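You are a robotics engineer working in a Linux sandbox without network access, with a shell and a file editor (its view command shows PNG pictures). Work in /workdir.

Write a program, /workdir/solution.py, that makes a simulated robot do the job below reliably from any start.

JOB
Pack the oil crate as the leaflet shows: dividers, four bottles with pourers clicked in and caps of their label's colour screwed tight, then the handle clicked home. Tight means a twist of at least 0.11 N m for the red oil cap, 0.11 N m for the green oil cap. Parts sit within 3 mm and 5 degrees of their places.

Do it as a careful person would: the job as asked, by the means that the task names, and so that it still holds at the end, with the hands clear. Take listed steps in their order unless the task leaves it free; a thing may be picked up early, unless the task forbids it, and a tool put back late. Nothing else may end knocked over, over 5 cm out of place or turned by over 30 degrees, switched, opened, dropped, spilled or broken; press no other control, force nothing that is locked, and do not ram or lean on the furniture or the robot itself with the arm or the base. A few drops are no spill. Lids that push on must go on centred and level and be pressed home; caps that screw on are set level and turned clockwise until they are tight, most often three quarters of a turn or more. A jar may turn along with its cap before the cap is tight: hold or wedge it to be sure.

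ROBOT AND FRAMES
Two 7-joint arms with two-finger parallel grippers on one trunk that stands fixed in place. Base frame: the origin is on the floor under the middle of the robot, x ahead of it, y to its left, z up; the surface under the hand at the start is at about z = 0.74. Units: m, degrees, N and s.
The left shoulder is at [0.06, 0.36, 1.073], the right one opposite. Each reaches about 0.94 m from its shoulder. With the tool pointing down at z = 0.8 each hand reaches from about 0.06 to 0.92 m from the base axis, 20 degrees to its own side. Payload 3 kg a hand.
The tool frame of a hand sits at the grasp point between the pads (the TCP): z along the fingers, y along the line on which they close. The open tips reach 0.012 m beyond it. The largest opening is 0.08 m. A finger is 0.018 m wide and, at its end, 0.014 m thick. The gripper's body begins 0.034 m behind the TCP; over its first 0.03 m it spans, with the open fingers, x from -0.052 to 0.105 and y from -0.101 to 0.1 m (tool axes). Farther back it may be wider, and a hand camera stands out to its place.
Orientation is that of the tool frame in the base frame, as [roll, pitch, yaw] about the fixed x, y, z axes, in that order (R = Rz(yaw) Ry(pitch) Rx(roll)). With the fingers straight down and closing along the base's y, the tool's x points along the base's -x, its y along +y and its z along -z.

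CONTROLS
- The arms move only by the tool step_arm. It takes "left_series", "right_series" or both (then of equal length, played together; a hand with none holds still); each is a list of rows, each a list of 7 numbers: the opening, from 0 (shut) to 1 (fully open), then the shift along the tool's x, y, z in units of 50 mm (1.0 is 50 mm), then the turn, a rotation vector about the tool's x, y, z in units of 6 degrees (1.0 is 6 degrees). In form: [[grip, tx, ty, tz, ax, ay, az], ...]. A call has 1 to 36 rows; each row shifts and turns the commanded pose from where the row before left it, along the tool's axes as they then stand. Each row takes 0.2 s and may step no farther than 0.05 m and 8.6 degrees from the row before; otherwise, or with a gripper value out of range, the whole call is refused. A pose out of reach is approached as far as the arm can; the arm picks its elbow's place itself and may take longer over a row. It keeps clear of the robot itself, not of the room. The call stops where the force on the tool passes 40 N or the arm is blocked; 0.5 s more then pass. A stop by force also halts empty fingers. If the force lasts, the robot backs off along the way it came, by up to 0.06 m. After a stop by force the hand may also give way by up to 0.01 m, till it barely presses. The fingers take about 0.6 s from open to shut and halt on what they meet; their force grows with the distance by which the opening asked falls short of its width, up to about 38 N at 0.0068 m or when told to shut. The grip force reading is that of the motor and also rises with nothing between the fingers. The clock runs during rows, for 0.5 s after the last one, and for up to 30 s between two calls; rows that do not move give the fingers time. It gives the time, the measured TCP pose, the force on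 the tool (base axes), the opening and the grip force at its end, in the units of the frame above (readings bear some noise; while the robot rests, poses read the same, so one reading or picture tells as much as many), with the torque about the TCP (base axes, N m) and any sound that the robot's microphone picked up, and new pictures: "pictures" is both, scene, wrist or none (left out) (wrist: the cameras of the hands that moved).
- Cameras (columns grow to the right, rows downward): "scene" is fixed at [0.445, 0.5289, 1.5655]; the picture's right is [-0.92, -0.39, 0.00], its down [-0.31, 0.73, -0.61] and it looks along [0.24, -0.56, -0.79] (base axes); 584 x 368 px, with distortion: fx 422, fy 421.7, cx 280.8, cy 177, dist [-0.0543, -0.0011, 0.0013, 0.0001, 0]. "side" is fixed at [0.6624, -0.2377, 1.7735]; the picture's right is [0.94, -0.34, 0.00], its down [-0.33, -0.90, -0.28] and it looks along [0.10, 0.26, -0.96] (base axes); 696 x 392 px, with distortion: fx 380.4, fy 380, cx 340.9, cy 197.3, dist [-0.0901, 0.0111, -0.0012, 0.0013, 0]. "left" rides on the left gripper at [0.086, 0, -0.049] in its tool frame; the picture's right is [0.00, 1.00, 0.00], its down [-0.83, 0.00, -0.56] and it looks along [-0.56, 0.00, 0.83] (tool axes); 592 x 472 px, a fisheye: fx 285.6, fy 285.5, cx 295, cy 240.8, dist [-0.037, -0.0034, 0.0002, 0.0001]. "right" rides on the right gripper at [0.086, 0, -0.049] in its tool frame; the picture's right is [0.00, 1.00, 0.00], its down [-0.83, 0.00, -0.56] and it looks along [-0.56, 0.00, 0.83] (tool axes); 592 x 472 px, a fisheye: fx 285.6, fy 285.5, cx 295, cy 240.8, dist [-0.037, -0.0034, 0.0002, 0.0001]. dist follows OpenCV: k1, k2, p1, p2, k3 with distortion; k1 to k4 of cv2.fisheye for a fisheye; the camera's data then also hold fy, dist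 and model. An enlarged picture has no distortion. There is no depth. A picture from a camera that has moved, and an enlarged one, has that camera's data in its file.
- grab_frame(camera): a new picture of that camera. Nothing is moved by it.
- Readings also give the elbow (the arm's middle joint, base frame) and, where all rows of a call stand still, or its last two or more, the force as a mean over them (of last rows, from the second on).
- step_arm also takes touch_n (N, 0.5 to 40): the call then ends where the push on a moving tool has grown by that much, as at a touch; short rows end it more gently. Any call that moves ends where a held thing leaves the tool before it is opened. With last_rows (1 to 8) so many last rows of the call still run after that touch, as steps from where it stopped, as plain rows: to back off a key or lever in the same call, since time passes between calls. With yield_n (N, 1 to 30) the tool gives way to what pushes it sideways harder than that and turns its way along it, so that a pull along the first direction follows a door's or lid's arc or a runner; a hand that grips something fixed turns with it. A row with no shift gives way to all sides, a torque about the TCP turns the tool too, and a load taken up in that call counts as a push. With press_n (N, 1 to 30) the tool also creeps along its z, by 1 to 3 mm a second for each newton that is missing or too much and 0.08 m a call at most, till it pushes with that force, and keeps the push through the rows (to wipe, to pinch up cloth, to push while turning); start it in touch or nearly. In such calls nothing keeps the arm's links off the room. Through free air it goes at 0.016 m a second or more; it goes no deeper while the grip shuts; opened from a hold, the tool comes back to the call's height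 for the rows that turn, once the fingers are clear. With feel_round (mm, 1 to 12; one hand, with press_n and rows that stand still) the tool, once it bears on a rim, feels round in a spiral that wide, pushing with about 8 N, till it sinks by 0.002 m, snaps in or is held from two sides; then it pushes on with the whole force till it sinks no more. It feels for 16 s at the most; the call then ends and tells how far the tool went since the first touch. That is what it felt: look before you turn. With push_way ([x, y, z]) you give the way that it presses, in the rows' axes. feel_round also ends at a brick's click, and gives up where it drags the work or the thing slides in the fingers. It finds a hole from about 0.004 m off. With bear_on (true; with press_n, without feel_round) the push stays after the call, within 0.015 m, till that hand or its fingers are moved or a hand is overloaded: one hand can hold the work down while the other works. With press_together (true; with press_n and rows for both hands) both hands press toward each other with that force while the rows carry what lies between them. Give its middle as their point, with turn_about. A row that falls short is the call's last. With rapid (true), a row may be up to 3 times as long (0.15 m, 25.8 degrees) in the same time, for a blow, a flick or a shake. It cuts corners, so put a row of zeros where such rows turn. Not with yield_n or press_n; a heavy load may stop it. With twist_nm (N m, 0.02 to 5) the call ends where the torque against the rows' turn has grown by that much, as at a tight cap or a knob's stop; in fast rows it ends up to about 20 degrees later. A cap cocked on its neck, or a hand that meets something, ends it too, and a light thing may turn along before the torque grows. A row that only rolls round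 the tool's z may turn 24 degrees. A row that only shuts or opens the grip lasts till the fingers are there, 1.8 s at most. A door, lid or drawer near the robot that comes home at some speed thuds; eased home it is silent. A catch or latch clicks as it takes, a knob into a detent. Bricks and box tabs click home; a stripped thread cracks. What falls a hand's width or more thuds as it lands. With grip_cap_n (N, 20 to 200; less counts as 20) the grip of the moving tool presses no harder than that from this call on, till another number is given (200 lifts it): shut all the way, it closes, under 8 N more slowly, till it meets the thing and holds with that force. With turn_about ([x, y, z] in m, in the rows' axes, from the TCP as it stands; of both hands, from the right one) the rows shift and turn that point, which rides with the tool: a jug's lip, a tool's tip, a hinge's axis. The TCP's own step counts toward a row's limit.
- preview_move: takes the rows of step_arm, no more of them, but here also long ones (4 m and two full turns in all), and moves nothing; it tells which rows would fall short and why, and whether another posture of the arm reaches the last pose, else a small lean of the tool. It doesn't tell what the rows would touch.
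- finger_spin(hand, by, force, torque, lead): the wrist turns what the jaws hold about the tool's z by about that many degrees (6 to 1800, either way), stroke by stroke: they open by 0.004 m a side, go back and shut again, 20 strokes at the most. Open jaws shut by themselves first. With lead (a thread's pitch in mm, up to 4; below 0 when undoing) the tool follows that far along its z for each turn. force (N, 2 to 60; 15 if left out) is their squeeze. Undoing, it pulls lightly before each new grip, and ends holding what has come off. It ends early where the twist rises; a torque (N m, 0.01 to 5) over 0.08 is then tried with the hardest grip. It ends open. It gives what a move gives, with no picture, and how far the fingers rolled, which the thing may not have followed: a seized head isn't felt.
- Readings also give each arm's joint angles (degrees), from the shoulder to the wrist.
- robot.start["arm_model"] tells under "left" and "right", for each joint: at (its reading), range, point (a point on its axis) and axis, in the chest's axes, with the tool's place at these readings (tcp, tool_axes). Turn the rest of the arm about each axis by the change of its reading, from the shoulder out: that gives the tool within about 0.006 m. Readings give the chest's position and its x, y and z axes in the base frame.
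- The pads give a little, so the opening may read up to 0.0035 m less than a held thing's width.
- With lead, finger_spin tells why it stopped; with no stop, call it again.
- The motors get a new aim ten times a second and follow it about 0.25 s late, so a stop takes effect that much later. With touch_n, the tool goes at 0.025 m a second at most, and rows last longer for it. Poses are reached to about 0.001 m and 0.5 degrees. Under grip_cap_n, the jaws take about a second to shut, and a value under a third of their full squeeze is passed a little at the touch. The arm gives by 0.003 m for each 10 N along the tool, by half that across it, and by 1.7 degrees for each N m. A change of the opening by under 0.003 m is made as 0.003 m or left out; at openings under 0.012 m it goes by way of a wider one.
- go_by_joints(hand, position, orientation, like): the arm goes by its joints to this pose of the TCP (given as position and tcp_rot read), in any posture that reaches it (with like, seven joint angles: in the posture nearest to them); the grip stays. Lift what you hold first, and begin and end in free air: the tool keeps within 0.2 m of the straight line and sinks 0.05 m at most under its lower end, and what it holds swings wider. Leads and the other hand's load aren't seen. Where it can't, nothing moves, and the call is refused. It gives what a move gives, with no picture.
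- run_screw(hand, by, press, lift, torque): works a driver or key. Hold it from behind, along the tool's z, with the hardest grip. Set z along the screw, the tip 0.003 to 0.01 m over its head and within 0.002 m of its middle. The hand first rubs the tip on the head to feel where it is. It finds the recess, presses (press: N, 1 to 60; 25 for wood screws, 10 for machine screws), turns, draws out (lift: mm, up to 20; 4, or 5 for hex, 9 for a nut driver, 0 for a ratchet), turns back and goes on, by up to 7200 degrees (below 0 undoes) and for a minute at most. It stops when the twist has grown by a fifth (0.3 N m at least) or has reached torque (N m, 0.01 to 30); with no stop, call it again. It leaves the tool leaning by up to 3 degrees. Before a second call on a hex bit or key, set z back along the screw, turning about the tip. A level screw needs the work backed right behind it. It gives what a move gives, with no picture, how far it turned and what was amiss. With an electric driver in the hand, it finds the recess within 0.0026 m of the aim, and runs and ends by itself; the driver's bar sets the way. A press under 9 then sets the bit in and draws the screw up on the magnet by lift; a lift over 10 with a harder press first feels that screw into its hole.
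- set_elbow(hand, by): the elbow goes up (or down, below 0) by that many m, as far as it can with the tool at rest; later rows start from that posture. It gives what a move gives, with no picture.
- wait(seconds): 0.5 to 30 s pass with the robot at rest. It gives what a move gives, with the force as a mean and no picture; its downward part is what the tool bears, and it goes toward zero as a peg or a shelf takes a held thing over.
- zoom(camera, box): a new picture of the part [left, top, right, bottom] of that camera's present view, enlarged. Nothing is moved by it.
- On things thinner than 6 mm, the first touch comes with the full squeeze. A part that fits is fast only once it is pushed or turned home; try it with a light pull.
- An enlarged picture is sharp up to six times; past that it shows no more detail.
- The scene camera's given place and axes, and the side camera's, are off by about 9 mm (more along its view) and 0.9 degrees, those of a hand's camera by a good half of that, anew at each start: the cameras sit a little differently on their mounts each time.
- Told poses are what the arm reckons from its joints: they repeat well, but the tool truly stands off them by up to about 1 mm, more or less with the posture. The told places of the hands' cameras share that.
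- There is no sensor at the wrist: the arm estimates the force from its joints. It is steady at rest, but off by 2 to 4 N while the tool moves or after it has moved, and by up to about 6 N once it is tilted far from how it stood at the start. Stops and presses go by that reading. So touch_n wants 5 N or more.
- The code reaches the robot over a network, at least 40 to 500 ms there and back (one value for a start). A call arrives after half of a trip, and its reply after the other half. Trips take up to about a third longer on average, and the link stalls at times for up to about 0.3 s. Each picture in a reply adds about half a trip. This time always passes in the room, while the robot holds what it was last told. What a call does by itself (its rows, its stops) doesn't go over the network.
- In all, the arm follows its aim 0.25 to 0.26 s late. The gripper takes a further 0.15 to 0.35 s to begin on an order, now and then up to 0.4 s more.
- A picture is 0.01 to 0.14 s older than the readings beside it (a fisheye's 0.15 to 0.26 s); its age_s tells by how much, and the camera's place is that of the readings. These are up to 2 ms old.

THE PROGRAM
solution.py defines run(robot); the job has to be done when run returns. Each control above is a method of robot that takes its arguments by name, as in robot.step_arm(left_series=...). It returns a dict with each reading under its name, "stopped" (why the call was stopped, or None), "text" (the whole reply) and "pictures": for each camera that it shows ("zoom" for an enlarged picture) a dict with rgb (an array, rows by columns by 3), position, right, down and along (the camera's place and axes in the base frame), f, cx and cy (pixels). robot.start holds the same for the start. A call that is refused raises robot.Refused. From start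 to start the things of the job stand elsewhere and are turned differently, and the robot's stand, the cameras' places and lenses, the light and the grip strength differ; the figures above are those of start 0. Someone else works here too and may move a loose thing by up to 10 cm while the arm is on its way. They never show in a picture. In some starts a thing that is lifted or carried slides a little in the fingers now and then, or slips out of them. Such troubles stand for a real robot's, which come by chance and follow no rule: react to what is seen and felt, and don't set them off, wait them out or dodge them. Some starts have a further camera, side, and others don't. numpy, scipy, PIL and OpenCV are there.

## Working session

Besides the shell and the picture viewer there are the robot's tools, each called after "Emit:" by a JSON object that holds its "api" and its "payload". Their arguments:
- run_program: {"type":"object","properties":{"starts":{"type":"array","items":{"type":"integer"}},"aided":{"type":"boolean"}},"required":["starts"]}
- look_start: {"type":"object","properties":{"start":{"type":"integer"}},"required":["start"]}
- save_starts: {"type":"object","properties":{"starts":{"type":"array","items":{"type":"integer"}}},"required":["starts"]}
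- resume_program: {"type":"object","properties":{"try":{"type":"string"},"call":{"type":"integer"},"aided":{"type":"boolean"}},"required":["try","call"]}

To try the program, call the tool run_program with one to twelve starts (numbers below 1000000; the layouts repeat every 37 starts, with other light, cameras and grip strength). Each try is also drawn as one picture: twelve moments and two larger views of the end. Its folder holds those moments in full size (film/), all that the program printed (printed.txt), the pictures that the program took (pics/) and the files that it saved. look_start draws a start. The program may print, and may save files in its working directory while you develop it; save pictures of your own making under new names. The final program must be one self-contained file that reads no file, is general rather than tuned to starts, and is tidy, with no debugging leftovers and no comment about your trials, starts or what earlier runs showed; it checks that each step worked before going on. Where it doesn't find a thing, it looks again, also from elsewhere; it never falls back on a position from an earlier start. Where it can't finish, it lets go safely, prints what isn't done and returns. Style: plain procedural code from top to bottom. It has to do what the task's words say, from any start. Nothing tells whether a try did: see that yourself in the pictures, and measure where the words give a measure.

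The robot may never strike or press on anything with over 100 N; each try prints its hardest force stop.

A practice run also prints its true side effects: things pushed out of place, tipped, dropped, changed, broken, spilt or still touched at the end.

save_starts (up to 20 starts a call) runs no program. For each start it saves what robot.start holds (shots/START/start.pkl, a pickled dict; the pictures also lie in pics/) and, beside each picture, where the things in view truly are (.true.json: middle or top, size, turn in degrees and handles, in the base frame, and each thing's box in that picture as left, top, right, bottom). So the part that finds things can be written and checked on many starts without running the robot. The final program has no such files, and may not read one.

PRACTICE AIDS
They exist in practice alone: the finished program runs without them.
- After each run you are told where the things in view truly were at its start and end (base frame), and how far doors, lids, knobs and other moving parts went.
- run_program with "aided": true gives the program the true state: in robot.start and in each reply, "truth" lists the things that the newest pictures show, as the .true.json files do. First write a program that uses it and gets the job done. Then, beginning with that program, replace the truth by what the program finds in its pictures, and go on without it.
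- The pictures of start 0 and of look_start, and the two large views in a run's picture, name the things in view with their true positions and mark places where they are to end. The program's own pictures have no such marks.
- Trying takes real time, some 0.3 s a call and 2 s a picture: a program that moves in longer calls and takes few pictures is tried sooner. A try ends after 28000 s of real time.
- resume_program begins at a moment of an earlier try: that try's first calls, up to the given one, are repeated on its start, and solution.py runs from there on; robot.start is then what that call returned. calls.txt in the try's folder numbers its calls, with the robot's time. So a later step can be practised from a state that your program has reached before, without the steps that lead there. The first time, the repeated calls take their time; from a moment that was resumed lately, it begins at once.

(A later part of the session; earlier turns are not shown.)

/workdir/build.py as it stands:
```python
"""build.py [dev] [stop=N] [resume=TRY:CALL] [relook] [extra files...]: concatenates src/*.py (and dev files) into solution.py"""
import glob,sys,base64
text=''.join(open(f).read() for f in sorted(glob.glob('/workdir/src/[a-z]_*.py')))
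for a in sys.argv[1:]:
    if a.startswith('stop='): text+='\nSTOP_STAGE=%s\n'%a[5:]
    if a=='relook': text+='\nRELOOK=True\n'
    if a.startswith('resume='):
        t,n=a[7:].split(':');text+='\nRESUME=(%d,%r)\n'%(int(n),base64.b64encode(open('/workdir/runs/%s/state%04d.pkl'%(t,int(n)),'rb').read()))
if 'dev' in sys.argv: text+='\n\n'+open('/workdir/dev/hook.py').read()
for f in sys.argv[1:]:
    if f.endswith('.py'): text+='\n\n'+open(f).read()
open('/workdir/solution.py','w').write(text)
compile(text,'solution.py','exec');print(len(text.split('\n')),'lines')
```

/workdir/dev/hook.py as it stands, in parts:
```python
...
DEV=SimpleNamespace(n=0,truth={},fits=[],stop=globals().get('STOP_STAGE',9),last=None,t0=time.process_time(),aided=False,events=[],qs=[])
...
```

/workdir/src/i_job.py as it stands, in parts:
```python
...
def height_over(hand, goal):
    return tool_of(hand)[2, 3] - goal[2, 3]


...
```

Emit:
{"api": "resume_program", "payload": {"try": "070_start193", "call": 51, "aided": true}}

```text
start 193: the program ran to its end; ended at 256 s after 57 calls; force stops 0; side effects: none; picture: runs/071_start193/film.png
truly, at the start (base frame, m): oil gift crate middle [0.701, -0.122, 0.773], turned -71.0 degrees; slotted divider middle [0.795, 0.135, 0.773], turned -90.0 degrees; slotted divider middle [0.84, 0.135, 0.773], turned -90.0 degrees; sesame oil bottle middle [0.717, 0.2, 0.809], turned -54.0 degrees; sesame oil bottle middle [0.648, -0.39, 0.809], turned 106.0 degrees; perilla oil bottle middle [0.726, 0.059, 0.809], turned -177.0 degrees; perilla oil bottle middle [0.723, -0.295, 0.809], turned -114.0 degrees; oil pourer middle [0.626, 0.166, 0.756], turned -36.0 degrees; red oil cap middle [0.554, 0.045, 0.755], turned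 115.0 degrees; oil pourer middle [0.719, -0.358, 0.756], turned -13.0 degrees; red oil cap middle [0.625, -0.276, 0.76], turned -87.0 degrees; oil pourer middle [0.622, 0.103, 0.756], turned 28.0 degrees; green oil cap middle [0.729, 0.281, 0.755], turned 23.0 degrees; oil pourer middle [0.662, -0.321, 0.756], turned -57.0 degrees; green oil cap middle [0.56, -0.521, 0.755], turned 32.0 degrees; crate handle middle [0.83, -0.375, 0.825], turned -90.0 degrees
truly, at the end (base frame, m): oil gift crate middle [0.628, -0.093, 0.773], turned -70.0 degrees; slotted divider middle [0.628, -0.093, 0.776], turned -70.0 degrees; slotted divider middle [0.628, -0.093, 0.776], turned -160.0 degrees; sesame oil bottle middle [0.688, 0.209, 0.809], turned -61.0 degrees; sesame oil bottle middle [0.648, -0.39, 0.809], turned 106.0 degrees; perilla oil bottle middle [0.726, 0.059, 0.809], turned -177.0 degrees; perilla oil bottle middle [0.723, -0.295, 0.809], turned -114.0 degrees; oil pourer middle [0.626, 0.166, 0.756], turned -36.0 degrees; red oil cap middle [0.554, 0.045, 0.755], turned 115.0 degrees; oil pourer middle [0.719, -0.358, 0.756], turned -13.0 degrees; red oil cap middle [0.625, -0.276, 0.76], turned -87.0 degrees; oil pourer middle [0.622, 0.103, 0.756], turned 28.0 degrees; green oil cap middle [0.729, 0.281, 0.755], turned 23.0 degrees; oil pourer middle [0.662, -0.321, 0.756], turned -57.0 degrees; green oil cap middle [0.56, -0.521, 0.755], turned 32.0 degrees; crate handle middle [0.83, -0.375, 0.825], turned -90.0 degrees
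Trouble: the divider won't go in.
VERDICT 15 13
```

```bash
cd /workdir && cut -c1-210 runs/071*/log.txt
```

```text
51 128s STATE stage 1 cpu 0
51 128s TAKE left divider [0.839, 0.163, 0.797] yaw -90 lean 3 -> seat [0.658, -0.082, 0.794] yaw -160 lean 0 cost 3.6
52 131s   locate divider True q 0.71 n 131 moved [-1.3  1.8 -0. ] err [-0.8  2.3  4.7] yaw -0.0 tilt 179.5/180
55 135s     l  {'touch_n': 8} [0.837, 0.1648, 0.7965] [177.6, 0.2, 90.2] F [1.0, 0.6, 0.4] w 0.023 []
56 137s   width 0.0042 J l [7.8, 71.3, 13.4, 46.3, -14.9, 61.3, -70.9]
58 142s   locate crate True q 0.82 n 330 moved [-0.  -0.2  0.1] err [-0.6 -0.  -0.8] yaw -0.3 tilt 0.0/0
59 144s   locate crate True q 0.80 n 327 moved [ 0.2  0.1 -0.1] err [-0.5  0.1 -0.9] yaw -0.3 tilt 0.0/0
61 147s     l  {'touch_n': 8} [0.6578, -0.0822, 0.8575] [-180.0, 0.3, 19.3] F [2.3, 1.2, 1.3] w 0.0042 []
66 161s     l  {'touch_n': 6} [0.659, -0.0817, 0.8337] [-179.9, 0.4, 19.9] F [0.8, 0.2, -0.9] w 0.0045 ['stopped in row 6 (left hand): TOUCH']
66 161s   EASE divider False h 39.5 J l [17.9, 55.6, 26.4, 73.8, -25.7, 56.8, -111.6] wiggles ['0.8512>2.3', '0.8481>1.5']
67 162s TROUBLE the divider won't go in
69 169s     l  {'touch_n': 8} [0.8386, 0.1656, 0.8137] [179.4, 0.4, 90.2] F [0.9, -0.6, 0.5] w 0.0045 []
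72 172s     l  {'touch_n': 6} [0.8393, 0.1656, 0.7999] [179.3, 0.2, 90.0] F [1.4, -0.1, -0.7] w 0.0045 ['stopped in row 3 (left hand): TOUCH']
72 172s   EASE divider False h 3.2 J l [9.2, 75.1, 12.4, 38.0, -12.9, 67.1, -72.6] wiggles []
75 177s     l  {} [0.8367, 0.1663, 0.9836] [179.3, 0.2, 90.0] F [0.1, 0.0, -0.4] w 0.08 ['left SHORT: row 8 (row 8: the arm is stretched; short by 0.01 m and 0.0 degrees)']
81 197s   locate divider False q 0.50 n 516 moved [0. 0. 0.] err [-0.8  0.3  4.7] yaw -0.0 tilt 179.5/180
81 197s STOCK missing [] []
81 197s STATE stage 1 cpu 14
81 197s TAKE left divider [0.841, 0.165, 0.793] yaw -91 lean 4 -> seat [0.653, -0.083, 0.795] yaw -160 lean 0 cost 2.7
83 217s     r go_by_joints {'hand': 'right', 'position': [0.45, -0.45, 1.08], 'orientation': [180, 0, 180], 'like': [0, -25, 0, 144, 0, 62, 0]} [0.4502, -0.4502, 1.0801] [179.9, 0.0, 179.9] F [0.4, -2.1, 0.9] w
84 221s   locate divider True q 0.70 n 131 moved [-0.2  0.7  0.1] err [-0.6  0.7  1.1] yaw -0.5 tilt 179.0/180
88 226s     l  {'touch_n': 8} [0.8392, 0.1659, 0.7927] [179.4, 0.7, 89.4] F [0.1, 1.2, -0.8] w 0.023 []
89 228s   width 0.0045 J l [9.9, 76.7, 10.8, 35.7, -10.7, 67.4, -73.7]
91 233s   locate crate True q 0.79 n 331 moved [-0.   0.1 -0.9] err [-0.9  0.8 -0.9] yaw 0.1 tilt 0.0/0
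92 235s   locate crate True q 0.80 n 327 moved [0.2 0.2 0.1] err [-0.7  1.  -0.8] yaw 0.0 tilt 0.0/0
97 240s     l  {'touch_n': 8} [0.6538, -0.0821, 0.8563] [179.8, -0.3, 20.3] F [1.0, -0.4, -0.7] w 0.0045 []
100 246s     l  {'touch_n': 6} [0.6547, -0.0825, 0.7959] [-179.9, 0.0, 20.2] F [0.3, 0.1, 0.5] w 0.0045 ['stopped in row 16 (left hand): TOUCH']
100 246s   EASE divider True h 1.5 J l [20.4, 57.9, 22.8, 74.2, -24.5, 52.7, -111.4] wiggles []
104 254s   locate crate True q 0.78 n 294 moved [-0.  -0.3  0.1] err [-0.7  0.7 -0.6] yaw 0.4 tilt 0.0/0
104 254s   locate divider True q 0.67 n 160 moved [ 0.7  0.1 -1. ] err [-0.   0.8 -1.7] yaw -89.8 tilt 180.0/0
104 254s   HOME divider True [0.7 0.1 0. ] ([0.628, -0.093], -70.0)
104 254s STATE stage 2 cpu 16
108 254s VERDICT 15 ['red bottle OUT', 'red bottle OUT', 'green bottle OUT', 'green bottle OUT', 'pourer OUT', 'red cap OUT', 'pourer OUT', 'red cap OUT', 'pourer OUT', 'green cap OUT', 'pourer OUT', 'green cap
```

```bash
cd /workdir && cat > dev/x16.py <<'E'
_pd=push_down
def push_down(hand,goal,within,wiggles=5):
    if not getattr(DEV,'once',0):
        DEV.once=1
        for _ in range(3):
            if _pd(hand,goal,within,5) or height_over(hand,goal)<.021: break
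        return True
    return _pd(hand,goal,within,wiggles)
E
python build.py dev stop=2 resume=070_start193:51 dev/x16.py
```

```text
2605 lines
```

Emit:
{"api": "resume_program", "payload": {"try": "070_start193", "call": 51, "aided": true}}

```text
start 193: the program ran to its end; ended at 424 s after 86 calls; force stops 0; side effects: none; picture: runs/072_start193/film.png
truly, at the start (base frame, m): oil gift crate middle [0.701, -0.122, 0.773], turned -71.0 degrees; slotted divider middle [0.795, 0.135, 0.773], turned -90.0 degrees; slotted divider middle [0.84, 0.135, 0.773], turned -90.0 degrees; sesame oil bottle middle [0.717, 0.2, 0.809], turned -54.0 degrees; sesame oil bottle middle [0.648, -0.39, 0.809], turned 106.0 degrees; perilla oil bottle middle [0.726, 0.059, 0.809], turned -177.0 degrees; perilla oil bottle middle [0.723, -0.295, 0.809], turned -114.0 degrees; oil pourer middle [0.626, 0.166, 0.756], turned -36.0 degrees; red oil cap middle [0.554, 0.045, 0.755], turned 115.0 degrees; oil pourer middle [0.719, -0.358, 0.756], turned -13.0 degrees; red oil cap middle [0.625, -0.276, 0.76], turned -87.0 degrees; oil pourer middle [0.622, 0.103, 0.756], turned 28.0 degrees; green oil cap middle [0.729, 0.281, 0.755], turned 23.0 degrees; oil pourer middle [0.662, -0.321, 0.756], turned -57.0 degrees; green oil cap middle [0.56, -0.521, 0.755], turned 32.0 degrees; crate handle middle [0.83, -0.375, 0.825], turned -90.0 degrees
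truly, at the end (base frame, m): oil gift crate middle [0.633, -0.092, 0.773], turned -70.0 degrees; slotted divider middle [0.633, -0.091, 0.776], turned -70.0 degrees; slotted divider middle [0.633, -0.091, 0.776], turned -160.0 degrees; sesame oil bottle middle [0.62, 0.299, 0.804], turned -60.0 degrees; sesame oil bottle middle [0.648, -0.39, 0.809], turned 106.0 degrees; perilla oil bottle middle [0.726, 0.059, 0.809], turned -177.0 degrees; perilla oil bottle middle [0.723, -0.295, 0.809], turned -114.0 degrees; oil pourer middle [0.626, 0.166, 0.756], turned -36.0 degrees; red oil cap middle [0.554, 0.045, 0.755], turned 115.0 degrees; oil pourer middle [0.719, -0.358, 0.756], turned -13.0 degrees; red oil cap middle [0.625, -0.276, 0.76], turned -87.0 degrees; oil pourer middle [0.622, 0.103, 0.756], turned 28.0 degrees; green oil cap middle [0.729, 0.281, 0.755], turned 23.0 degrees; oil pourer middle [0.662, -0.321, 0.756], turned -57.0 degrees; green oil cap middle [0.56, -0.521, 0.755], turned 32.0 degrees; crate handle middle [0.83, -0.375, 0.825], turned -90.0 degrees
Trouble: the divider slipped out of the left hand.
VERDICT 15 13
```

```bash
cd /workdir && cut -c1-210 runs/072*/log.txt | grep -v touch_n
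```

```text
51 128s STATE stage 1 cpu 0
51 128s TAKE left divider [0.839, 0.163, 0.797] yaw -90 lean 3 -> seat [0.658, -0.082, 0.794] yaw -160 lean 0 cost 3.6
52 131s   locate divider True q 0.64 n 131 moved [-1.3  2.2 -0. ] err [-0.9  2.6  4.7] yaw -0.1 tilt 179.7/180
55 136s   width 0.0042 J l [8.0, 71.5, 13.2, 45.6, -15.1, 61.9, -71.1]
57 138s     l  {} [0.8383, 0.1664, 0.9422] [177.7, -0.1, 89.9] F [0.4, 0.0, 0.4] w 0.0 ['stopped in row 4 (left hand): the held thing left the tool']
57 138s TROUBLE the divider slipped out of the left hand
59 142s     l  {} [0.8373, 0.1663, 1.0137] [177.6, -0.1, 89.9] F [0.4, 0.9, -0.3] w 0.0797 ['left SHORT: row 5 (row 5: the arm is stretched; short by 0.017 m and 0.0 degrees)']
65 162s STOCK missing [] [('divider', [0.773, 0.193, 0.756], 74)]
68 188s INSPECT divider [0.773, 0.193, 0.756] q 0.68 err [-0.9  0.7  0.8] yaw -0.1 tilt 72.8/73
68 188s STATE stage 1 cpu 21
68 188s SLIDE divider (array([-31., -26.,   0.]), 3.8, ['red bottle'])
69 188s TAKE left red bottle [0.688, 0.21, 0.866] yaw -61 lean 0 -> table [0.618, 0.3, 0.861] yaw -60 lean 0 cost 0.0
70 199s   locate red bottle True q 0.81 n 153 moved [-0.6  0.3  0. ] err [-0.7  1.3  0. ] yaw 0.8 tilt 0.0/0
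74 205s   width 0.0262 J l [4.4, 32.0, 9.7, 105.5, -7.1, 43.1, -42.3]
77 209s   grip red bottle True q 0.73 n 284 change [-0.1 -0.2 -0. ] [-0.   0.1  0.6] err [-1.1  0.7  0.3] yaw 0.2 tilt 0.5/1
82 215s   locate red bottle True q 0.76 n 144 moved [ 0.6 -0.3  0. ] err [-1.4  0.8  0. ] yaw 1.2 tilt 0.0/0
82 215s STATE stage 1 cpu 23
82 215s SLIDE divider (array([-31., -26.,   0.]), 0.8, [])
83 220s   locate divider True q 0.83 n 104 moved [-0.7  0.7 -0.3] err [-1.6  1.4  0.5] yaw -0.2 tilt 72.8/73
85 226s     l  {'press_n': 8} [0.7366, 0.17, 0.7633] [179.8, -0.3, 119.8] F [0.8, 0.6, 0.0] w 0.0 []
88 234s TRUTH divider None off by [16. 11. -1.] tilt 90
92 248s   locate divider False q 0.50 n 531 moved [0. 0. 0.] err [-15.5 -11.    0.5] yaw 3.9 tilt 90.0/90
92 248s STOCK missing ['divider'] []
97 281s STOCK missing ['divider'] []
102 316s STOCK missing [] [('divider', [0.757, 0.179, 0.749], 89)]
104 340s     r go_by_joints {'hand': 'right', 'position': [0.45, -0.45, 1.08], 'orientation': [180, 0, 180], 'like': [0, -25, 0, 144, 0, 62, 0]} [0.4499, -0.4496, 1.08] [-179.8, 0.1, -180.0] F [0.6, -1.0, 0.7] 
106 349s INSPECT divider [0.757, 0.179, 0.748] q 0.79 err [-0.5  0.7  1. ] yaw -0.5 tilt 89.2/90
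106 349s STATE stage 1 cpu 78
106 349s TAKE right divider [0.766, 0.224, 0.758] yaw -100 lean 1 -> seat [0.605, -0.101, 0.795] yaw 20 lean 0 cost 8.4
107 362s   locate divider True q 0.77 n 118 moved [ 0.2  0.4 -0.4] err [-0.3  1.2  0.6] yaw -0.3 tilt 89.2/90
110 367s PASS divider by left w 54.7
113 382s   grip divider True q 0.83 n 206 change [-1.1  0.2  0.2] [0.3 0.2 0.1] err [-0.   0.5 -1. ] yaw 0.5 tilt 135.2/136
114 383s   grip divider True q 0.77 n 205 change [-1.   0.1  0.8] [ 0.4 -0.   0. ] err [ 0.9 -0.6 -1.6] yaw -0.5 tilt 135.6/136
121 395s   width 0.0045 J r [23.6, 29.5, -3.1, 91.5, 54.9, 55.1, -190.0]
123 404s   locate crate True q 0.82 n 316 moved [ 0.2 -1.4 -0.3] err [-0.5 -1.1 -0.3] yaw -0.5 tilt 0.0/0
124 406s   locate crate True q 0.82 n 324 moved [0.4 0.2 0.2] err [-0.  -0.9 -0.1] yaw -0.5 tilt 0.0/0
129 414s   EASE divider True h -1.4 J r [47.7, 37.3, -22.1, 113.5, 24.7, 33.7, -10.7] wiggles []
133 422s   locate crate True q 0.81 n 309 moved [0.9 0.7 0.1] err [-0.1 -0.3 -0. ] yaw -0.5 tilt 0.0/0
133 422s   locate divider True q 0.73 n 129 moved [-0.2 -0.3 -0.1] err [-0.4 -1.5 -0.1] yaw 89.6 tilt 180.0/0
133 422s   HOME divider True [-0.2 -0.3  0. ] ([0.633, -0.092], -70.0)
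133 422s STATE stage 2 cpu 81
137 422s VERDICT 15 ['red bottle OUT', 'red bottle OUT', 'green bottle OUT', 'green bottle OUT', 'pourer OUT', 'red cap OUT', 'pourer OUT', 'red cap OUT', 'pourer OUT', 'green cap OUT', 'pourer OUT', 'green cap
```

```bash
cd /workdir && ls && ls src && wc -l src/* && cat build.py && ls runs | tail -20
```

```text
build.py
dev
exp1.py
exp2.py
exp3.py
exp4.py
exp5.py
exp6.py
exp7.py
exp8.py
lib0.py
pics
runs
shots
solution.py
src
src_v1
src_v10
src_v2
src_v3
src_v4
src_v5
src_v6
src_v7
src_v8
src_v9
start0
tools
view
a_geom.py
b_view.py
c_fit.py
d_find.py
e_table.py
f_arm.py
g_plan.py
h_look.py
i_job.py
   241 src/a_geom.py
    83 src/b_view.py
   254 src/c_fit.py
   331 src/d_find.py
    67 src/e_table.py
   210 src/f_arm.py
   366 src/g_plan.py
   285 src/h_look.py
   596 src/i_job.py
  2433 total
"""build.py [dev] [stop=N] [resume=TRY:CALL] [relook] [extra files...]: concatenates src/*.py (and dev files) into solution.py"""
import glob,sys,base64
text=''.join(open(f).read() for f in sorted(glob.glob('/workdir/src/[a-z]_*.py')))
for a in sys.argv[1:]:
    if a.startswith('stop='): text+='\nSTOP_STAGE=%s\n'%a[5:]
    if a=='relook': text+='\nRELOOK=True\n'
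    if a.startswith('resume='):
        t,n=a[7:].split(':');text+='\nRESUME=(%d,%r)\n'%(int(n),base64.b64encode(open('/workdir/runs/%s/state%04d.pkl'%(t,int(n)),'rb').read()))
if 'dev' in sys.argv: text+='\n\n'+open('/workdir/dev/hook.py').read()
for f in sys.argv[1:]:
    if f.endswith('.py'): text+='\n\n'+open(f).read()
open('/workdir/solution.py','w').write(text)
compile(text,'solution.py','exec');print(len(text.split('\n')),'lines')
069_start179
069_start180
069_start181
069_start182
069_start183
069_start184
070_start180
070_start185
070_start186
070_start187
070_start188
070_start189
070_start190
070_start191
070_start192
070_start193
070_start194
070_start195
071_start193
072_start193
```

```bash
cd /workdir && python build.py && awk 'length>120' solution.py | wc -l && python /tmp/unused.py; cat src/i_job.py
```

```text
2434 lines
0
unused globals ['run']
dups set()
unused imports set()
move unused set() undefined {'stride', 'pictures'} shadows set()


# ---------------------------------------------------------------- taking and putting

NOTHING = np.zeros((1, 3))


def way_back(tool):
    """A direction in which to draw back from a hold: along the fingers, and upward as far as their gap allows."""
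    return (UP - tool[2, 1] * tool[:3, 1] - tool[:3, 2]) / 2


def close_on(plan, back):
    """Brings the open fingers over the last stretch to a thing, and shuts them on it."""
    hand, thing = plan.hand, plan.thing
    pick = thing.pose @ plan.hold @ plan.lean
    move_exactly(hand, shifted(pick, back))
    if feel(hand, -back, 8):
        raise Trouble(f"the hand met something on its way to the {thing.kind}")
    set_opening(hand, 0)
    if abs(width_of(hand) - plan.width) > plan.slack:
        raise Trouble(f"the fingers didn't close well on the {thing.kind}")
    miss = inverse(tool_of(hand)) @ pick
    thing.grip = frame(miss[:3, 3] * (1, 0, 1), turn_of(miss) * (0, 1, 0)) @ inverse(plan.hold)
    thing.holder, world.held_width[hand] = hand, plan.width


def pick_up(plan):
    hand, thing = plan.hand, plan.thing
    make_way_for(hand)
    world.failed_picks.append((hand, plan.pick))
    world.opening[hand] = min(plan.width + GRIP_PLAY[family(thing)], FULL_OPENING)
    view = look(hand, *route(hand, shifted(plan.pick, 0.04 * way_back(plan.pick))))
    if thing.seat and thing.seat.done:
        check_crate(view)
    elif not locate(thing, [enlarge(view, cloud_of(thing)) if is_round(thing) else view], 0.008, 6, 0.0003):
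        raise Trouble(f"the {thing.kind} isn't where it was")
    thing.origin = thing.pose
    close_on(plan, 0.028 * way_back(plan.pick))
    world.failed_picks.pop()


def pass_on(plan):
    """Holds a pinched thing out to the other hand, which takes it by its top; the empty hand then draws back."""
    giver, hand, thing = plan.passing.hand, plan.hand, plan.thing
    lift(giver, 0.025)
    views = [look(giver, *route(giver, plan.meeting @ plan.passing.hold))]
    world.busy.add(hand)
    world.opening[hand] = plan.width + GRIP_PLAY[family(thing)]
    try:
        for back in (0.12, 0.05):
            if not measure_grip(thing, views + [look(hand, thing.pose @ plan.hold @ frame((0, 0, -back)))], "pinch"):
                raise Trouble(f"the {thing.kind} can't be made out in the fingers")
        close_on(plan, -0.028 * (thing.pose @ plan.hold)[:3, 2])
    finally:
        for empty in filter(lambda either: not held_by(either), HANDS):
            set_opening(empty, width_of(empty) + RELEASE_PLAY)
            move(empty, world.aim[empty] @ frame((0, 0, -0.08)), stride=0.02)
    make_way_for(hand)


def take(plan):
    pick_up(plan.passing or plan)
    if plan.passing:
        pass_on(plan)


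def let_go(hand, thing, pose):
    """Opens the fingers around a thing that now rests at this pose, and draws back."""
    thing.holder = None
    relocate(thing, pose)
    set_opening(hand, world.held_width[hand] + RELEASE_PLAY)
    move(hand, shifted(world.aim[hand], 0.045 * way_back(world.aim[hand])), stride=0.02)


def set_down(plan):
    """Carries the held thing to a free place and stands it there, or as nearly as the hand can."""
    hand, thing, righted = plan.hand, plan.thing, is_toppled(plan.thing)
    lift(hand, 0.025)
    view = look(hand, *route(hand, shifted(plan.put, 0.012 * UP)))
    if righted:
        lowest = min(cloud_of(thing)[:, 2].min(), apply(tool_of(hand), HAND_CORNERS)[:, 2].min() - 0.001)
        feel(hand, (level_at(plan.target[:3, 3]) + 0.0005 - lowest) * UP, 6)
        let_go(hand, thing, thing.pose)
        inspect(thing)
        return
    if family(thing) in GRIP_RANGES and measure_grip(thing, [view, enlarge(view, cloud_of(thing))]):
        move(hand, shifted(plan.target @ inverse(thing.grip), 0.008 * UP))
    feel(hand, -0.02 * UP, 6)
    let_go(hand, thing, plan.target)
    if not locate(thing, [look(hand)], 0.008, 8, 0.0003):
        raise Trouble(f"the {thing.kind} doesn't stand where it was put")


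def free_places(thing, needed):
    """Poses at which a loose thing can stand clear of the points that are needed for other work, best first."""
    model = SHAPES[thing.kind]
    radius = np.linalg.norm(model.cloud[:, :2], axis=1).max() + 0.02 * is_toppled(thing)
    spots = thing.pose[:3, 3] + grid(span(0.5, 0.01), span(0.5, 0.01), [0])
    spots = spots[(room_at(spots) > radius + 0.005) & (from_shoulders(spots).min(0) < 0.78)]

    def distance_to(points):
        return cKDTree(points[:, :2]).query(spots[:, :2])[0] - radius

    others = distance_to(np.vstack([cloud_of(other) for other in world.things if other is not thing]))
    wanted = distance_to(np.vstack([cloud_of(other) for other in world.things
                                    if family(other) in ("crate", "divider", "handle")]))
    cost = 3 * np.linalg.norm(spots - thing.pose[:3, 3], axis=1) + ramp(others, 0.04, 0.01) + ramp(wanted, 0.11, 0.04)
    cost += 2 * ramp(from_shoulders(spots).min(0), 0.72, 0.78)
    if is_toppled(thing):
        cost += 3 * ramp(others, 0.1, 0.01) + ramp(room_at(spots), 0.06, 0.03)
    cost[(others < 0.01) | (distance_to(needed[needed[:, 2] < TRAY + model.high[2] + 0.01]) < 0.018)] = np.inf
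    while cost.min(initial=np.inf) < np.inf:
        best = spots[cost.argmin()]
        yield upright(*best[:2], level_at(best))
        cost[np.linalg.norm(spots - best, axis=1) < 0.035] = np.inf


def room_to_pick(plan):
    first = plan.passing or plan
    return apply(first.pick, hand_points(first.width + GRIP_PLAY[family(plan.thing)], 0.008))


def can_take(plan):
    """Asks the robot whether its arms can do a pick and the put that follows."""
    first = plan.passing or plan
    make_way_for(first.hand)
    ways = {first.hand: route(first.hand, first.pick)}
    for step in (plan.passing, plan) if plan.passing else ():
        ways.setdefault(step.hand, []).append(plan.meeting @ step.hold)
    ways[plan.hand] += [shifted(plan.put, 0.1 * UP), plan.put]
    return all(can_reach(hand, *poses) for hand, poses in ways.items())


def park(thing, needed=NOTHING, depth=0):
    """Stands a loose thing clear of the points that are needed for other work; tells whether anything was moved."""
    for ways_to_hold in (holds, rough_holds) if is_round(thing) else (holds,):
        options = all_pick_options(thing, ways_to_hold)[:4 if is_round(thing) else 12]
        unblocked = [option for option in options if not option.blockers]
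        if options and not unblocked and depth < 2:
            also_needed = np.vstack([needed, room_to_pick(options[0])])
            if any(park(other, also_needed, depth + 1) for other in options[0].blockers):
                return True
        for place in free_places(thing, needed) if unblocked else ():
            plan = plan_move(unblocked, turned_alike(place, 20))
            if plan and not plan.blockers and can_take(plan):
                take(plan)
                set_down(plan)
                return True
    return False


def clear_way(plan, needed=NOTHING):
    """Parks one of the things that stand in the way of a plan; tells whether it could."""
    needed = np.vstack([needed, room_to_pick(plan), apply(plan.put, hand_points(plan.width + RELEASE_PLAY, 0.008))])
    return any(park(thing, needed) for thing in sorted(plan.blockers, key=lambda thing: -SHAPES[thing.kind].high[2]))


def slide_clear(thing):
    """Does one step toward sliding a fallen part to where it can be pinched; tells whether it could."""
    plan = plan_slide(thing)
    if not plan or plan.blockers:
        return plan and clear_way(plan, plan.swept)
    hand = plan.hand
    make_way_for(hand)
    world.failed_picks.append((hand, plan.pick))
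    world.opening[hand] = 0
    if not locate(thing, [look(hand, *route(hand, shifted(plan.pick, 0.04 * UP)))], 0.008, 6, 0.0003):
        raise Trouble(f"the {thing.kind} isn't where it was")
    feel(hand, -0.055 * UP, 6)
    play({hand: still(hand, 2) + rows_through(hand, [shifted(world.aim[hand], plan.way)], 0.005)}, press_n=8)
    thing.pose = plan.end.pose
    look_over_table()
    return True


# ---------------------------------------------------------------- getting ready

LONGEST_DRAW = 0.045
CRATE_FOOTPRINT = np.vstack([grid(span(0.06, 0.01), span(0.06, 0.01), [0]),
                             grid([-0.071, 0.071], span(0.015, 0.015), [0])])


def stand_up_toppled():
    """Does one step toward standing up the small parts that lie; tells whether a step was done."""
    return any(park(thing) for thing in world.things if is_toppled(thing))


def draw_tray_closer():
    """If the far divider is out of reach, draws its tray a little closer by the near one; tells whether it did."""
    dividers = [thing for thing in loose_things() if thing.kind == "divider"]
    if len(dividers) < 2 or world.tray_drawn:
        return False
    near, far = sorted(dividers, key=lambda thing: thing.pose[0, 3])
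    toward = heading(180 + wrap(yaw_of(near.pose) + 90, 180))
    picks = [far.pose @ way.hold @ way.lean for way in holds(far) if way.cost < 2.3]
    way = next((way for way in np.arange(0, LONGEST_DRAW, 0.002) for pick in picks
                if spare_reach("left", shifted(pick, way * toward)) > 0.006), LONGEST_DRAW)
    if way < 0.003:
        return False
    way = min(way + 0.01, LONGEST_DRAW)
    plan = plan_move(all_pick_options(near), [shifted(near.pose, way * toward)], [far])
    if not plan:
        return False
    tray = min(world.trays, key=lambda tray: apart(tray, near.pose))
    swept = apply(shifted(tray, way * toward), grid(*[span(half, 0.005) for half in TRAY_HALF + 0.01], [0]))
    swept = swept[off_tray(swept) > 0]
    plan.blockers |= {thing for thing in world.things if can_park(thing) and off_tray(middle_of(thing)) > 0
                      and cKDTree(swept[:, :2]).query(cloud_of(thing)[:, :2])[0].min() < 0.004}
    if plan.blockers:
        return clear_way(plan, swept)
    take(plan)
    world.tray_drawn = True
    world.stands = [(shifted(pose, way * toward) if apart(pose, near.pose) < 0.1 else pose, *size)
                    for pose, *size in world.stands]
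    move(plan.hand, plan.put, stride=0.002)
    let_go(plan.hand, near, plan.target)
    for thing in world.things:
        if thing is not near and (abs(apply(inverse(tray), middle_of(thing))[:2]) < TRAY_HALF).all():
            thing.pose = shifted(thing.pose, way * toward)
    look_over_table()
    return True


def farther_shoulder(places):
    return from_shoulders(places).max(0)


def gaps_to_crate(pose):
    """How far each loose thing would be from the crate at this pose."""
    local = apply(inverse(pose), [middle_of(thing) for thing in loose_things()])
    return (abs(local[:, :2]) - (0.07, 0.06)).max(1) - [1.2 * SHAPES[thing.kind].high[1] for thing in loose_things()]


def bring_crate_closer():
    """Does one step toward standing the crate where both hands reach all of it; tells whether one was needed."""
    crate = world.crate
    now = farther_shoulder(crate.pose[:3, 3])
    if now < 0.75 or any(seat.part and seat.kind != "divider" for seat in world.seats):
        return False
    places = crate.pose[:3, 3] + grid(span(0.25, 0.01), span(0.25, 0.01), [0])
    places = places[(room_at(places) > 0.06) & (off_tray(places) > 0) & (farther_shoulder(places) < now - 0.015)]
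    choices = []
    for place in places:
        for turn in span(45, 15):
            target = upright(*place[:2], TABLE, yaw_of(crate.pose) + turn)
            room = room_at(apply(target, CRATE_FOOTPRINT)).min()
            if room > 0.005:
                gaps = gaps_to_crate(target)
                cost = 120 * max(0, farther_shoulder(place) - 0.73) + abs(turn) / 60 + ramp(room, 0.02, 0.005)
                cost += 2 * apart(target, crate.pose) + (2 * (gaps < 0.01) + ramp(gaps, 0.035, 0.01)).sum()
                choices.append((cost, target, {thing for thing, gap in zip(loose_things(), gaps) if gap < 0.01}))
    options = all_pick_options(crate)
    for cost, target, in_the_way in sorted(choices, key=lambda choice: choice[0])[:20]:
        plan = plan_move(options, [target], in_the_way)
        if plan and all(map(can_park, in_the_way)) and cost < 120 * (now - 0.73):
            plan.blockers |= in_the_way
            if plan.blockers:
                return clear_way(plan, apply(target, CRATE_FOOTPRINT))
            take(plan)
            set_down(plan)
            return True
    return False


def cost_of_drag(way):
    """How badly the crate would stand after a straight drag; infinite if something is in its way."""
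    poses = [shifted(world.crate.pose, part * way) for part in np.linspace(0, 1, 5)]
    rooms = np.array([room_at(apply(pose, CRATE_FOOTPRINT)).min() for pose in poses])
    gaps = np.array([gaps_to_crate(pose) for pose in poses])
    if (rooms < min(rooms[0], 0.005)).any() or rooms[-1] == 0 or (gaps < gaps[0].clip(max=0.008)).any():
        return np.inf
    too_far = max(0, farther_shoulder(poses[-1][:3, 3]) - 0.75)
    return 120 * too_far + 5 * ramp(gaps[-1], 0.06, 0).sum() + 10 * np.linalg.norm(way)


def drag_crate():
    """Drags the loaded crate by an uncapped bottle, into reach and away from loose parts; tells whether it could."""
    packed = [thing for thing in world.things if thing not in loose_things()]
    bottles = [seat.below.below.part for seat in world.seats if "cap" in seat.kind and not seat.part]
    options = {bottle: all_pick_options(bottle) for bottle in bottles if bottle}
    ways = sorted(grid(span(0.12, 0.01), span(0.12, 0.01), [0]), key=cost_of_drag)
    for way in [way for way in ways[:30] if cost_of_drag(way) < cost_of_drag(0 * way) - 1]:
        plans = [plan_move([option for option in own if abs(option.pick[:3, 1] @ way) > 0.8 * np.linalg.norm(way)],
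                           [shifted(bottle.pose, way)], packed) for bottle, own in options.items()]
        plans = [plan for plan in plans if plan and not plan.blockers]
        if plans:
            plan = min(plans, key=lambda plan: plan.cost - 1000 * way @ (plan.pick - world.crate.pose)[:3, 3])
            take(plan)
            plan.thing.holder = None
            move(plan.hand, shifted(world.aim[plan.hand], way), stride=0.004)
            let_go(plan.hand, world.crate, shifted(world.crate.pose, way))
            look_over_table()
            return True
    return False


# ---------------------------------------------------------------- packing

# For each family: how far above its seat it begins to go in, from how much higher the seat is looked at,
# how far above the seat it may come to rest before it is made fast, and how often it is tried.
ENTRY = {"divider": 0.058, "bottle": 0.058, "pourer": 0.008, "cap": 0.0145, "handle": 0.024}
LOOK_FROM = {"divider": 0.02, "bottle": 0.015, "pourer": 0.022, "cap": 0.036, "handle": 0.015}
RESTS_WITHIN = {"divider": 0.003, "bottle": 0.004, "pourer": 0.005, "cap": 0.0115, "handle": 0.007}
ATTEMPTS = {"divider": 4, "bottle": 4, "pourer": 6, "cap": 8, "handle": 4}

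# Where the attempts aim, in the tool's axes, from the measured place.
FEELING_ROUND = np.array([(0, 0), (1.2, 0), (-1.2, 0), (0, 0), (0, 1), (0, -1), (2.4, 0), (-2.4, 0)]) / 1000

# A part that has gone in this deep is let go and looked at: it may have slid in the fingers and be home already.
SURELY_IN = 0.036

# In N m: well above the 0.11 that counts as tight.
CAP_TWIST = 0.28


def make_seats():
    """Where each part belongs, in the order of the leaflet: in the crate's axes, or in those of the part below."""
    def seat(kind, pose, stage, below=None):
        return SimpleNamespace(kind=kind, pose=pose, stage=stage, below=below, part=None, done=False, by_feel=False)

    seats = [seat("divider", upright(0, 0, 0.008), 0),
             seat("divider", upright(0, 0, 0.064, 90) @ frame(turn=(180, 0, 0)), 1)]
    for x in (-0.02725, 0.02725):
        for y, colour in ((-0.02725, "green"), (0.02725, "red")):
            bottle = seat(colour + " bottle", upright(x, y, 0.008), 2)
            pourer = seat("pourer", upright(0, 0, 0.12), 3, bottle)
            seats += [bottle, pourer, seat(colour + " cap", upright(0, 0, -0.004), 4, pourer)]
    return sorted(seats + [seat("handle", upright(0, 0, 0.036), 5)], key=lambda seat: seat.stage)


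def plan_packing(seats):
    """The cheapest way to fill one of the seats, or to go on with a part that is in its seat but not yet fast."""
    plans = []
    for thing in world.things:
        fitting = [seat for seat in seats
                   if seat.kind == thing.kind and (seat.part is thing or not (seat.part or thing.seat))]
        for hand in HANDS if fitting and not is_toppled(thing) else ():
            options = pick_options(hand, thing)
            for seat in fitting:
                beneath = [parent_of(seat), parent_of(seat.below)] if seat.below else []
                plan = plan_move(options, turned_alike(seat_pose(seat), 15 if is_round(thing) else 180), beneath)
                if plan:
                    plan.seat, plan.turn = seat, inverse(seat_pose(seat)) @ plan.target
                    plans.append(plan)
    return min(plans, key=lambda plan: plan.cost + 0.5 * (plan.hand not in world.busy), default=None)


def aim_of(plan):
    """The tool pose that brings the held part to its seat, as both were last measured."""
    return seat_pose(plan.seat) @ plan.turn @ inverse(plan.thing.grip)


def measure_both(plan, view):
    """Measures the held part and its seat in the same pictures, so that the camera's errors cancel.

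    A part that isn't made out is taken afresh; if that doesn't help, it is felt into its seat as it was gripped.
    """
    thing, parent = plan.thing, parent_of(plan.seat)
    check_crate(view)
    if family(thing) not in GRIP_RANGES:
        return
    views = [view, enlarge(view, np.vstack([cloud_of(thing), cloud_in(plan.seat)]))]
    if not measure_grip(thing, views) and not plan.seat.by_feel:
        plan.seat.by_feel = True
        raise Trouble(f"the {thing.kind} can't be made out in the fingers")
    if parent is not world.crate:
        relocate(parent, shifted(parent.pose, seat_pose(parent.seat)[:3, 3] - parent.pose[:3, 3]))
        locate(parent, views, 0.0025, 2, 0.0001)


def height_over(hand, goal):
    return tool_of(hand)[2, 3] - goal[2, 3]


def nudge_down(hand, goal, height):
    """Pushes lightly toward a height over the goal, and wiggles if resisted; tells whether the tool got there."""
    play({hand: rows_through(hand, [shifted(goal, height * UP)], 0.003)})
    if is_held_up(hand):
        wiggle(hand)
    return not is_held_up(hand)


def push_down(hand, goal, rests_within, wiggles=5):
    """Feels down toward the goal, with a wiggle where the part sticks; tells whether it got there."""
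    for wiggles_left in range(wiggles, -1, -1):
        feel(hand, -(height_over(hand, goal) + 0.008) * UP, 6)
        if height_over(hand, goal) < rests_within:
            return True
        if not (wiggles_left and nudge_down(hand, goal, height_over(hand, goal) - 0.003)):
            break
    return False


def ease_in(hand, goal, entry, rests_within):
    """Lowers the held part into a narrow place; tells whether it went all the way.

    A divider that sticks after the first stretch is only turning in the fingers, so it isn't wiggled further.
    """
    sort = family(held_by(hand))
    if sort == "cap":
        feel(hand, -(height_over(hand, goal) + 0.002) * UP, 6)
        return height_over(hand, goal) < rests_within
    if feel(hand, (entry + 0.004 - height_over(hand, goal)) * UP, 8):
        return False
    return (all(nudge_down(hand, goal, max(entry - depth, rests_within)) for depth in (0.003, 0.006))
            and push_down(hand, goal, rests_within, 5 * (sort != "divider")))


def lower_into_seat(plan):
    hand, kind = plan.hand, family(plan.thing)
    over = (ENTRY[kind] + LOOK_FROM[kind]) * UP
    packed = np.vstack([cloud_of(thing) for thing in world.things if thing.seat or thing is world.crate])
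    lift(hand, 0.025)
    clear = shifted(aim_of(plan), (packed[:, 2].max() + 0.03 - cloud_in(plan.seat)[:, 2].min()) * UP)
    check_crate(look(hand, *route(hand, within_reach(hand, clear))))
    for aside in FEELING_ROUND[:ATTEMPTS[kind]]:
        measure_both(plan, look(hand, *route_down(hand, shifted(aim_of(plan), over))))
        goal = aim_of(plan) @ frame((*aside, 0))
        move_exactly(hand, shifted(goal, over))
        if ease_in(hand, goal, ENTRY[kind], RESTS_WITHIN[kind]):
            return
        depth = ENTRY[kind] - height_over(hand, goal)
        if depth > SURELY_IN:
            return
        move(hand, shifted(goal, over), stride=0.02)
        if kind == "divider" and depth > 0.004:
            break
    raise Trouble(f"the {plan.thing.kind} won't go in")


def click_home(hand):
    """Presses the held part into its seat; tells whether it was heard to click."""
    return any("snap" in play({hand: still(hand, 10)}, press_n=30)["text"] for _ in range(2))


def twists_hard(hand, turn):
    """Turns the gripped cap slowly, bearing down on it so that the crate stays put; tells whether the twist rose."""
    reply = play({hand: still(hand, 3) + turning(hand, 3, turn // 3)}, press_n=20, twist_nm=CAP_TWIST)
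    return "torque" in (reply["stopped"] or "")


def screw_tight(hand):
    """Runs the held cap down its three turns of thread; tells whether it was found tight twice at one angle.

    The bottle turns along till it wedges in its cell, so it is turned back toward the middle of that play.
    """
    x, y, _ = world.aim[hand][:3, 3]
    play({hand: turning(hand, 7, 4)}, press_n=5)
    held_by(hand).holder = None
    call("finger_spin", hand=hand, by=930, torque=CAP_TWIST, lead=3)
    for _ in range(5):
        place = vec(x, y, tool_of(hand)[2, 3])
        set_opening(hand, GRIP_WIDTH["cap"] + RELEASE_PLAY)
        move(hand, tool_pose(place, middle_yaw(hand, place) + 50))
        set_opening(hand, 0)
        if twists_hard(hand, 99):
            play({hand: turning(hand, -1.5, 2)})
            if twists_hard(hand, 12):
                play({hand: turning(hand, -0.9, 2)})
                return True
    return False


def is_home(hand, seat):
    """Looks at a part that was just let go; tells whether it sits right in its seat."""
    view = look(hand)
    if family(seat.part) == "divider":
        place, (yaw, _) = world.aim[hand][:3, 3] + 0.045 * UP, angles_of(hand, world.aim[hand])
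        across = tool_pose(place, yaw + np.copysign(70, middle_yaw(hand, place) - yaw))
        views = [view, look(hand, *route(hand, across))]
    else:
        views = [view, enlarge(view, cloud_of(seat.part))]
    if family(seat.part) == "cap":
        about_cap = frame(tool_of(hand)[:3, 3])
        ranges, spreads = (0.003, 0.003, 0, 0, 0, 24), (0.003, 0.003, 0.0005, 0, 0, 4)
        relocate(world.crate, fit_pose(world.crate, [view], ranges, spreads, about_cap)[0])
    check_crate(view)
    if family(seat.part) == "divider" and hangs_cocked(seat.part, views):
        return False
    if not locate(seat.part, views, 0.004, 4, 0.003):
        raise Trouble(f"the {seat.kind} isn't seen in its place")
    miss = middle_of(seat.part) - apply(seat_pose(seat), SHAPES[seat.kind].middle)
    if np.linalg.norm(miss[:2]) > 0.005 or miss[2] > 0.003:
        return False
    relocate(seat.part, shifted(seat.part.pose, -miss[2] * UP))
    return True


def pack(plan):
    hand, thing, seat = plan.hand, plan.thing, plan.seat
    again = seat.part is thing
    take(plan)
    if not again:
        lower_into_seat(plan)
        thing.seat, seat.part = seat, thing
    if family(thing) == "cap":
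        fast = tilt_of(tool_of(hand)) > 178.5 and screw_tight(hand)
    elif family(thing) in ("pourer", "handle"):
        fast = click_home(hand) or again
    else:
        fast = not again or push_down(hand, aim_of(plan), RESTS_WITHIN[family(thing)])
    height = 0 if fast else max(0, height_over(hand, aim_of(plan)))
    let_go(hand, thing, shifted(seat_pose(seat) @ plan.turn, height * UP))
    seat.done = is_home(hand, seat) and fast
    if again and not seat.done:
        raise Trouble(f"the {thing.kind} isn't fast in its place")


def make_packable(thing):
    """Does one step toward bringing a loose part to where it can be taken for packing; tells whether it could."""
    if has_fallen(thing):
        return can_park(thing) and park(thing) or slide_clear(thing)
    return can_park(thing) and not is_toppled(thing) and not all_pick_options(thing) and park(thing)


def work_on(seats):
    """Does the next thing that brings one of these seats closer to being done."""
    if stand_up_toppled() or draw_tray_closer() or bring_crate_closer():
        return
    plan = plan_packing([seat for seat in seats if seat.part] or seats)
    if plan and not plan.blockers:
        pack(plan)
    elif not (plan and clear_way(plan) or any(map(make_packable, world.things)) or drag_crate()):
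        raise Trouble(f"no way is found to pack a {seats[0].kind}")


def put_back(thing):
    """Returns a held thing to where it was taken; if it was turned upright since, it is stood on a free place."""
    hand, around = thing.holder, obstacles()
    rest = resting(thing.kind, (180 * (thing.grip[2, 2] > 0), 0, 0))
    targets = [thing.origin]
    if tilt_of(thing.origin @ inverse(thing.grip)) < 180 - STEEPEST_LEAN:
        targets = [target @ rest for place in free_places(thing, NOTHING) for target in turned_alike(place, 30)]
    costs = [rate(hand, target @ inverse(thing.grip), world.held_width[hand], around)[0] for target in targets]
    target = targets[np.argmin(np.round(costs))]
    goal, entry = target @ inverse(thing.grip), STANDS[thing.kind][1] - 0.005 if thing.kind in STANDS else 0.002
    make_way_for(hand)
    move(hand, *route(hand, shifted(goal, (entry + 0.03) * UP)))
    ease_in(hand, goal, entry, 0.002)
    let_go(hand, thing, target)


def free_hands():
    for hand in HANDS:
        if held_by(hand):
            put_back(held_by(hand))
        elif world.opening[hand] == 0:
            set_opening(hand, width_of(hand) + RELEASE_PLAY)


def clear_hands():
    for hand in HANDS:
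        send_home(hand)


# ---------------------------------------------------------------- the whole job

MOST_STEPS = 90
MOST_TROUBLES = 10


def begin(robot):
    world.robot, world.reading = robot, dict(robot.start)
    world.aim = {hand: tool_of(hand) for hand in HANDS}
    world.mount = {hand: NOMINAL_MOUNT for hand in HANDS}
    world.wood = {hand: np.zeros(3, np.float32) for hand in HANDS}
    world.opening = {hand: FULL_OPENING for hand in HANDS}
    world.held_width, world.busy = {}, set()
    world.things, world.trays, world.stands, world.crate = [], [], [], None
    world.fixtures, world.tray_drawn, world.failed_picks, world.dropped = NOTHING, False, [], []
    world.seats = make_seats()


def run(robot):
    begin(robot)
    must_look, troubles = True, 0
    for _ in range(MOST_STEPS):
        if not open_seats() or troubles == MOST_TROUBLES:
            break
        try:
            if must_look:
                free_hands()
                look_over_table()
            must_look = False
            work_on(open_seats())
        except (Trouble, robot.Refused) as trouble:
            print(f"Trouble: {trouble}.")
            must_look, troubles = True, troubles + 1
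    for last_step in (free_hands, free_hands, clear_hands):
        try:
            last_step()
        except (Trouble, robot.Refused) as trouble:
            print(f"Trouble: {trouble}.")
    undone = [seat.kind for seat in world.seats if not seat.done]
    print("Not done: " + ", ".join(undone) + "." if undone else "The crate is packed.")
```

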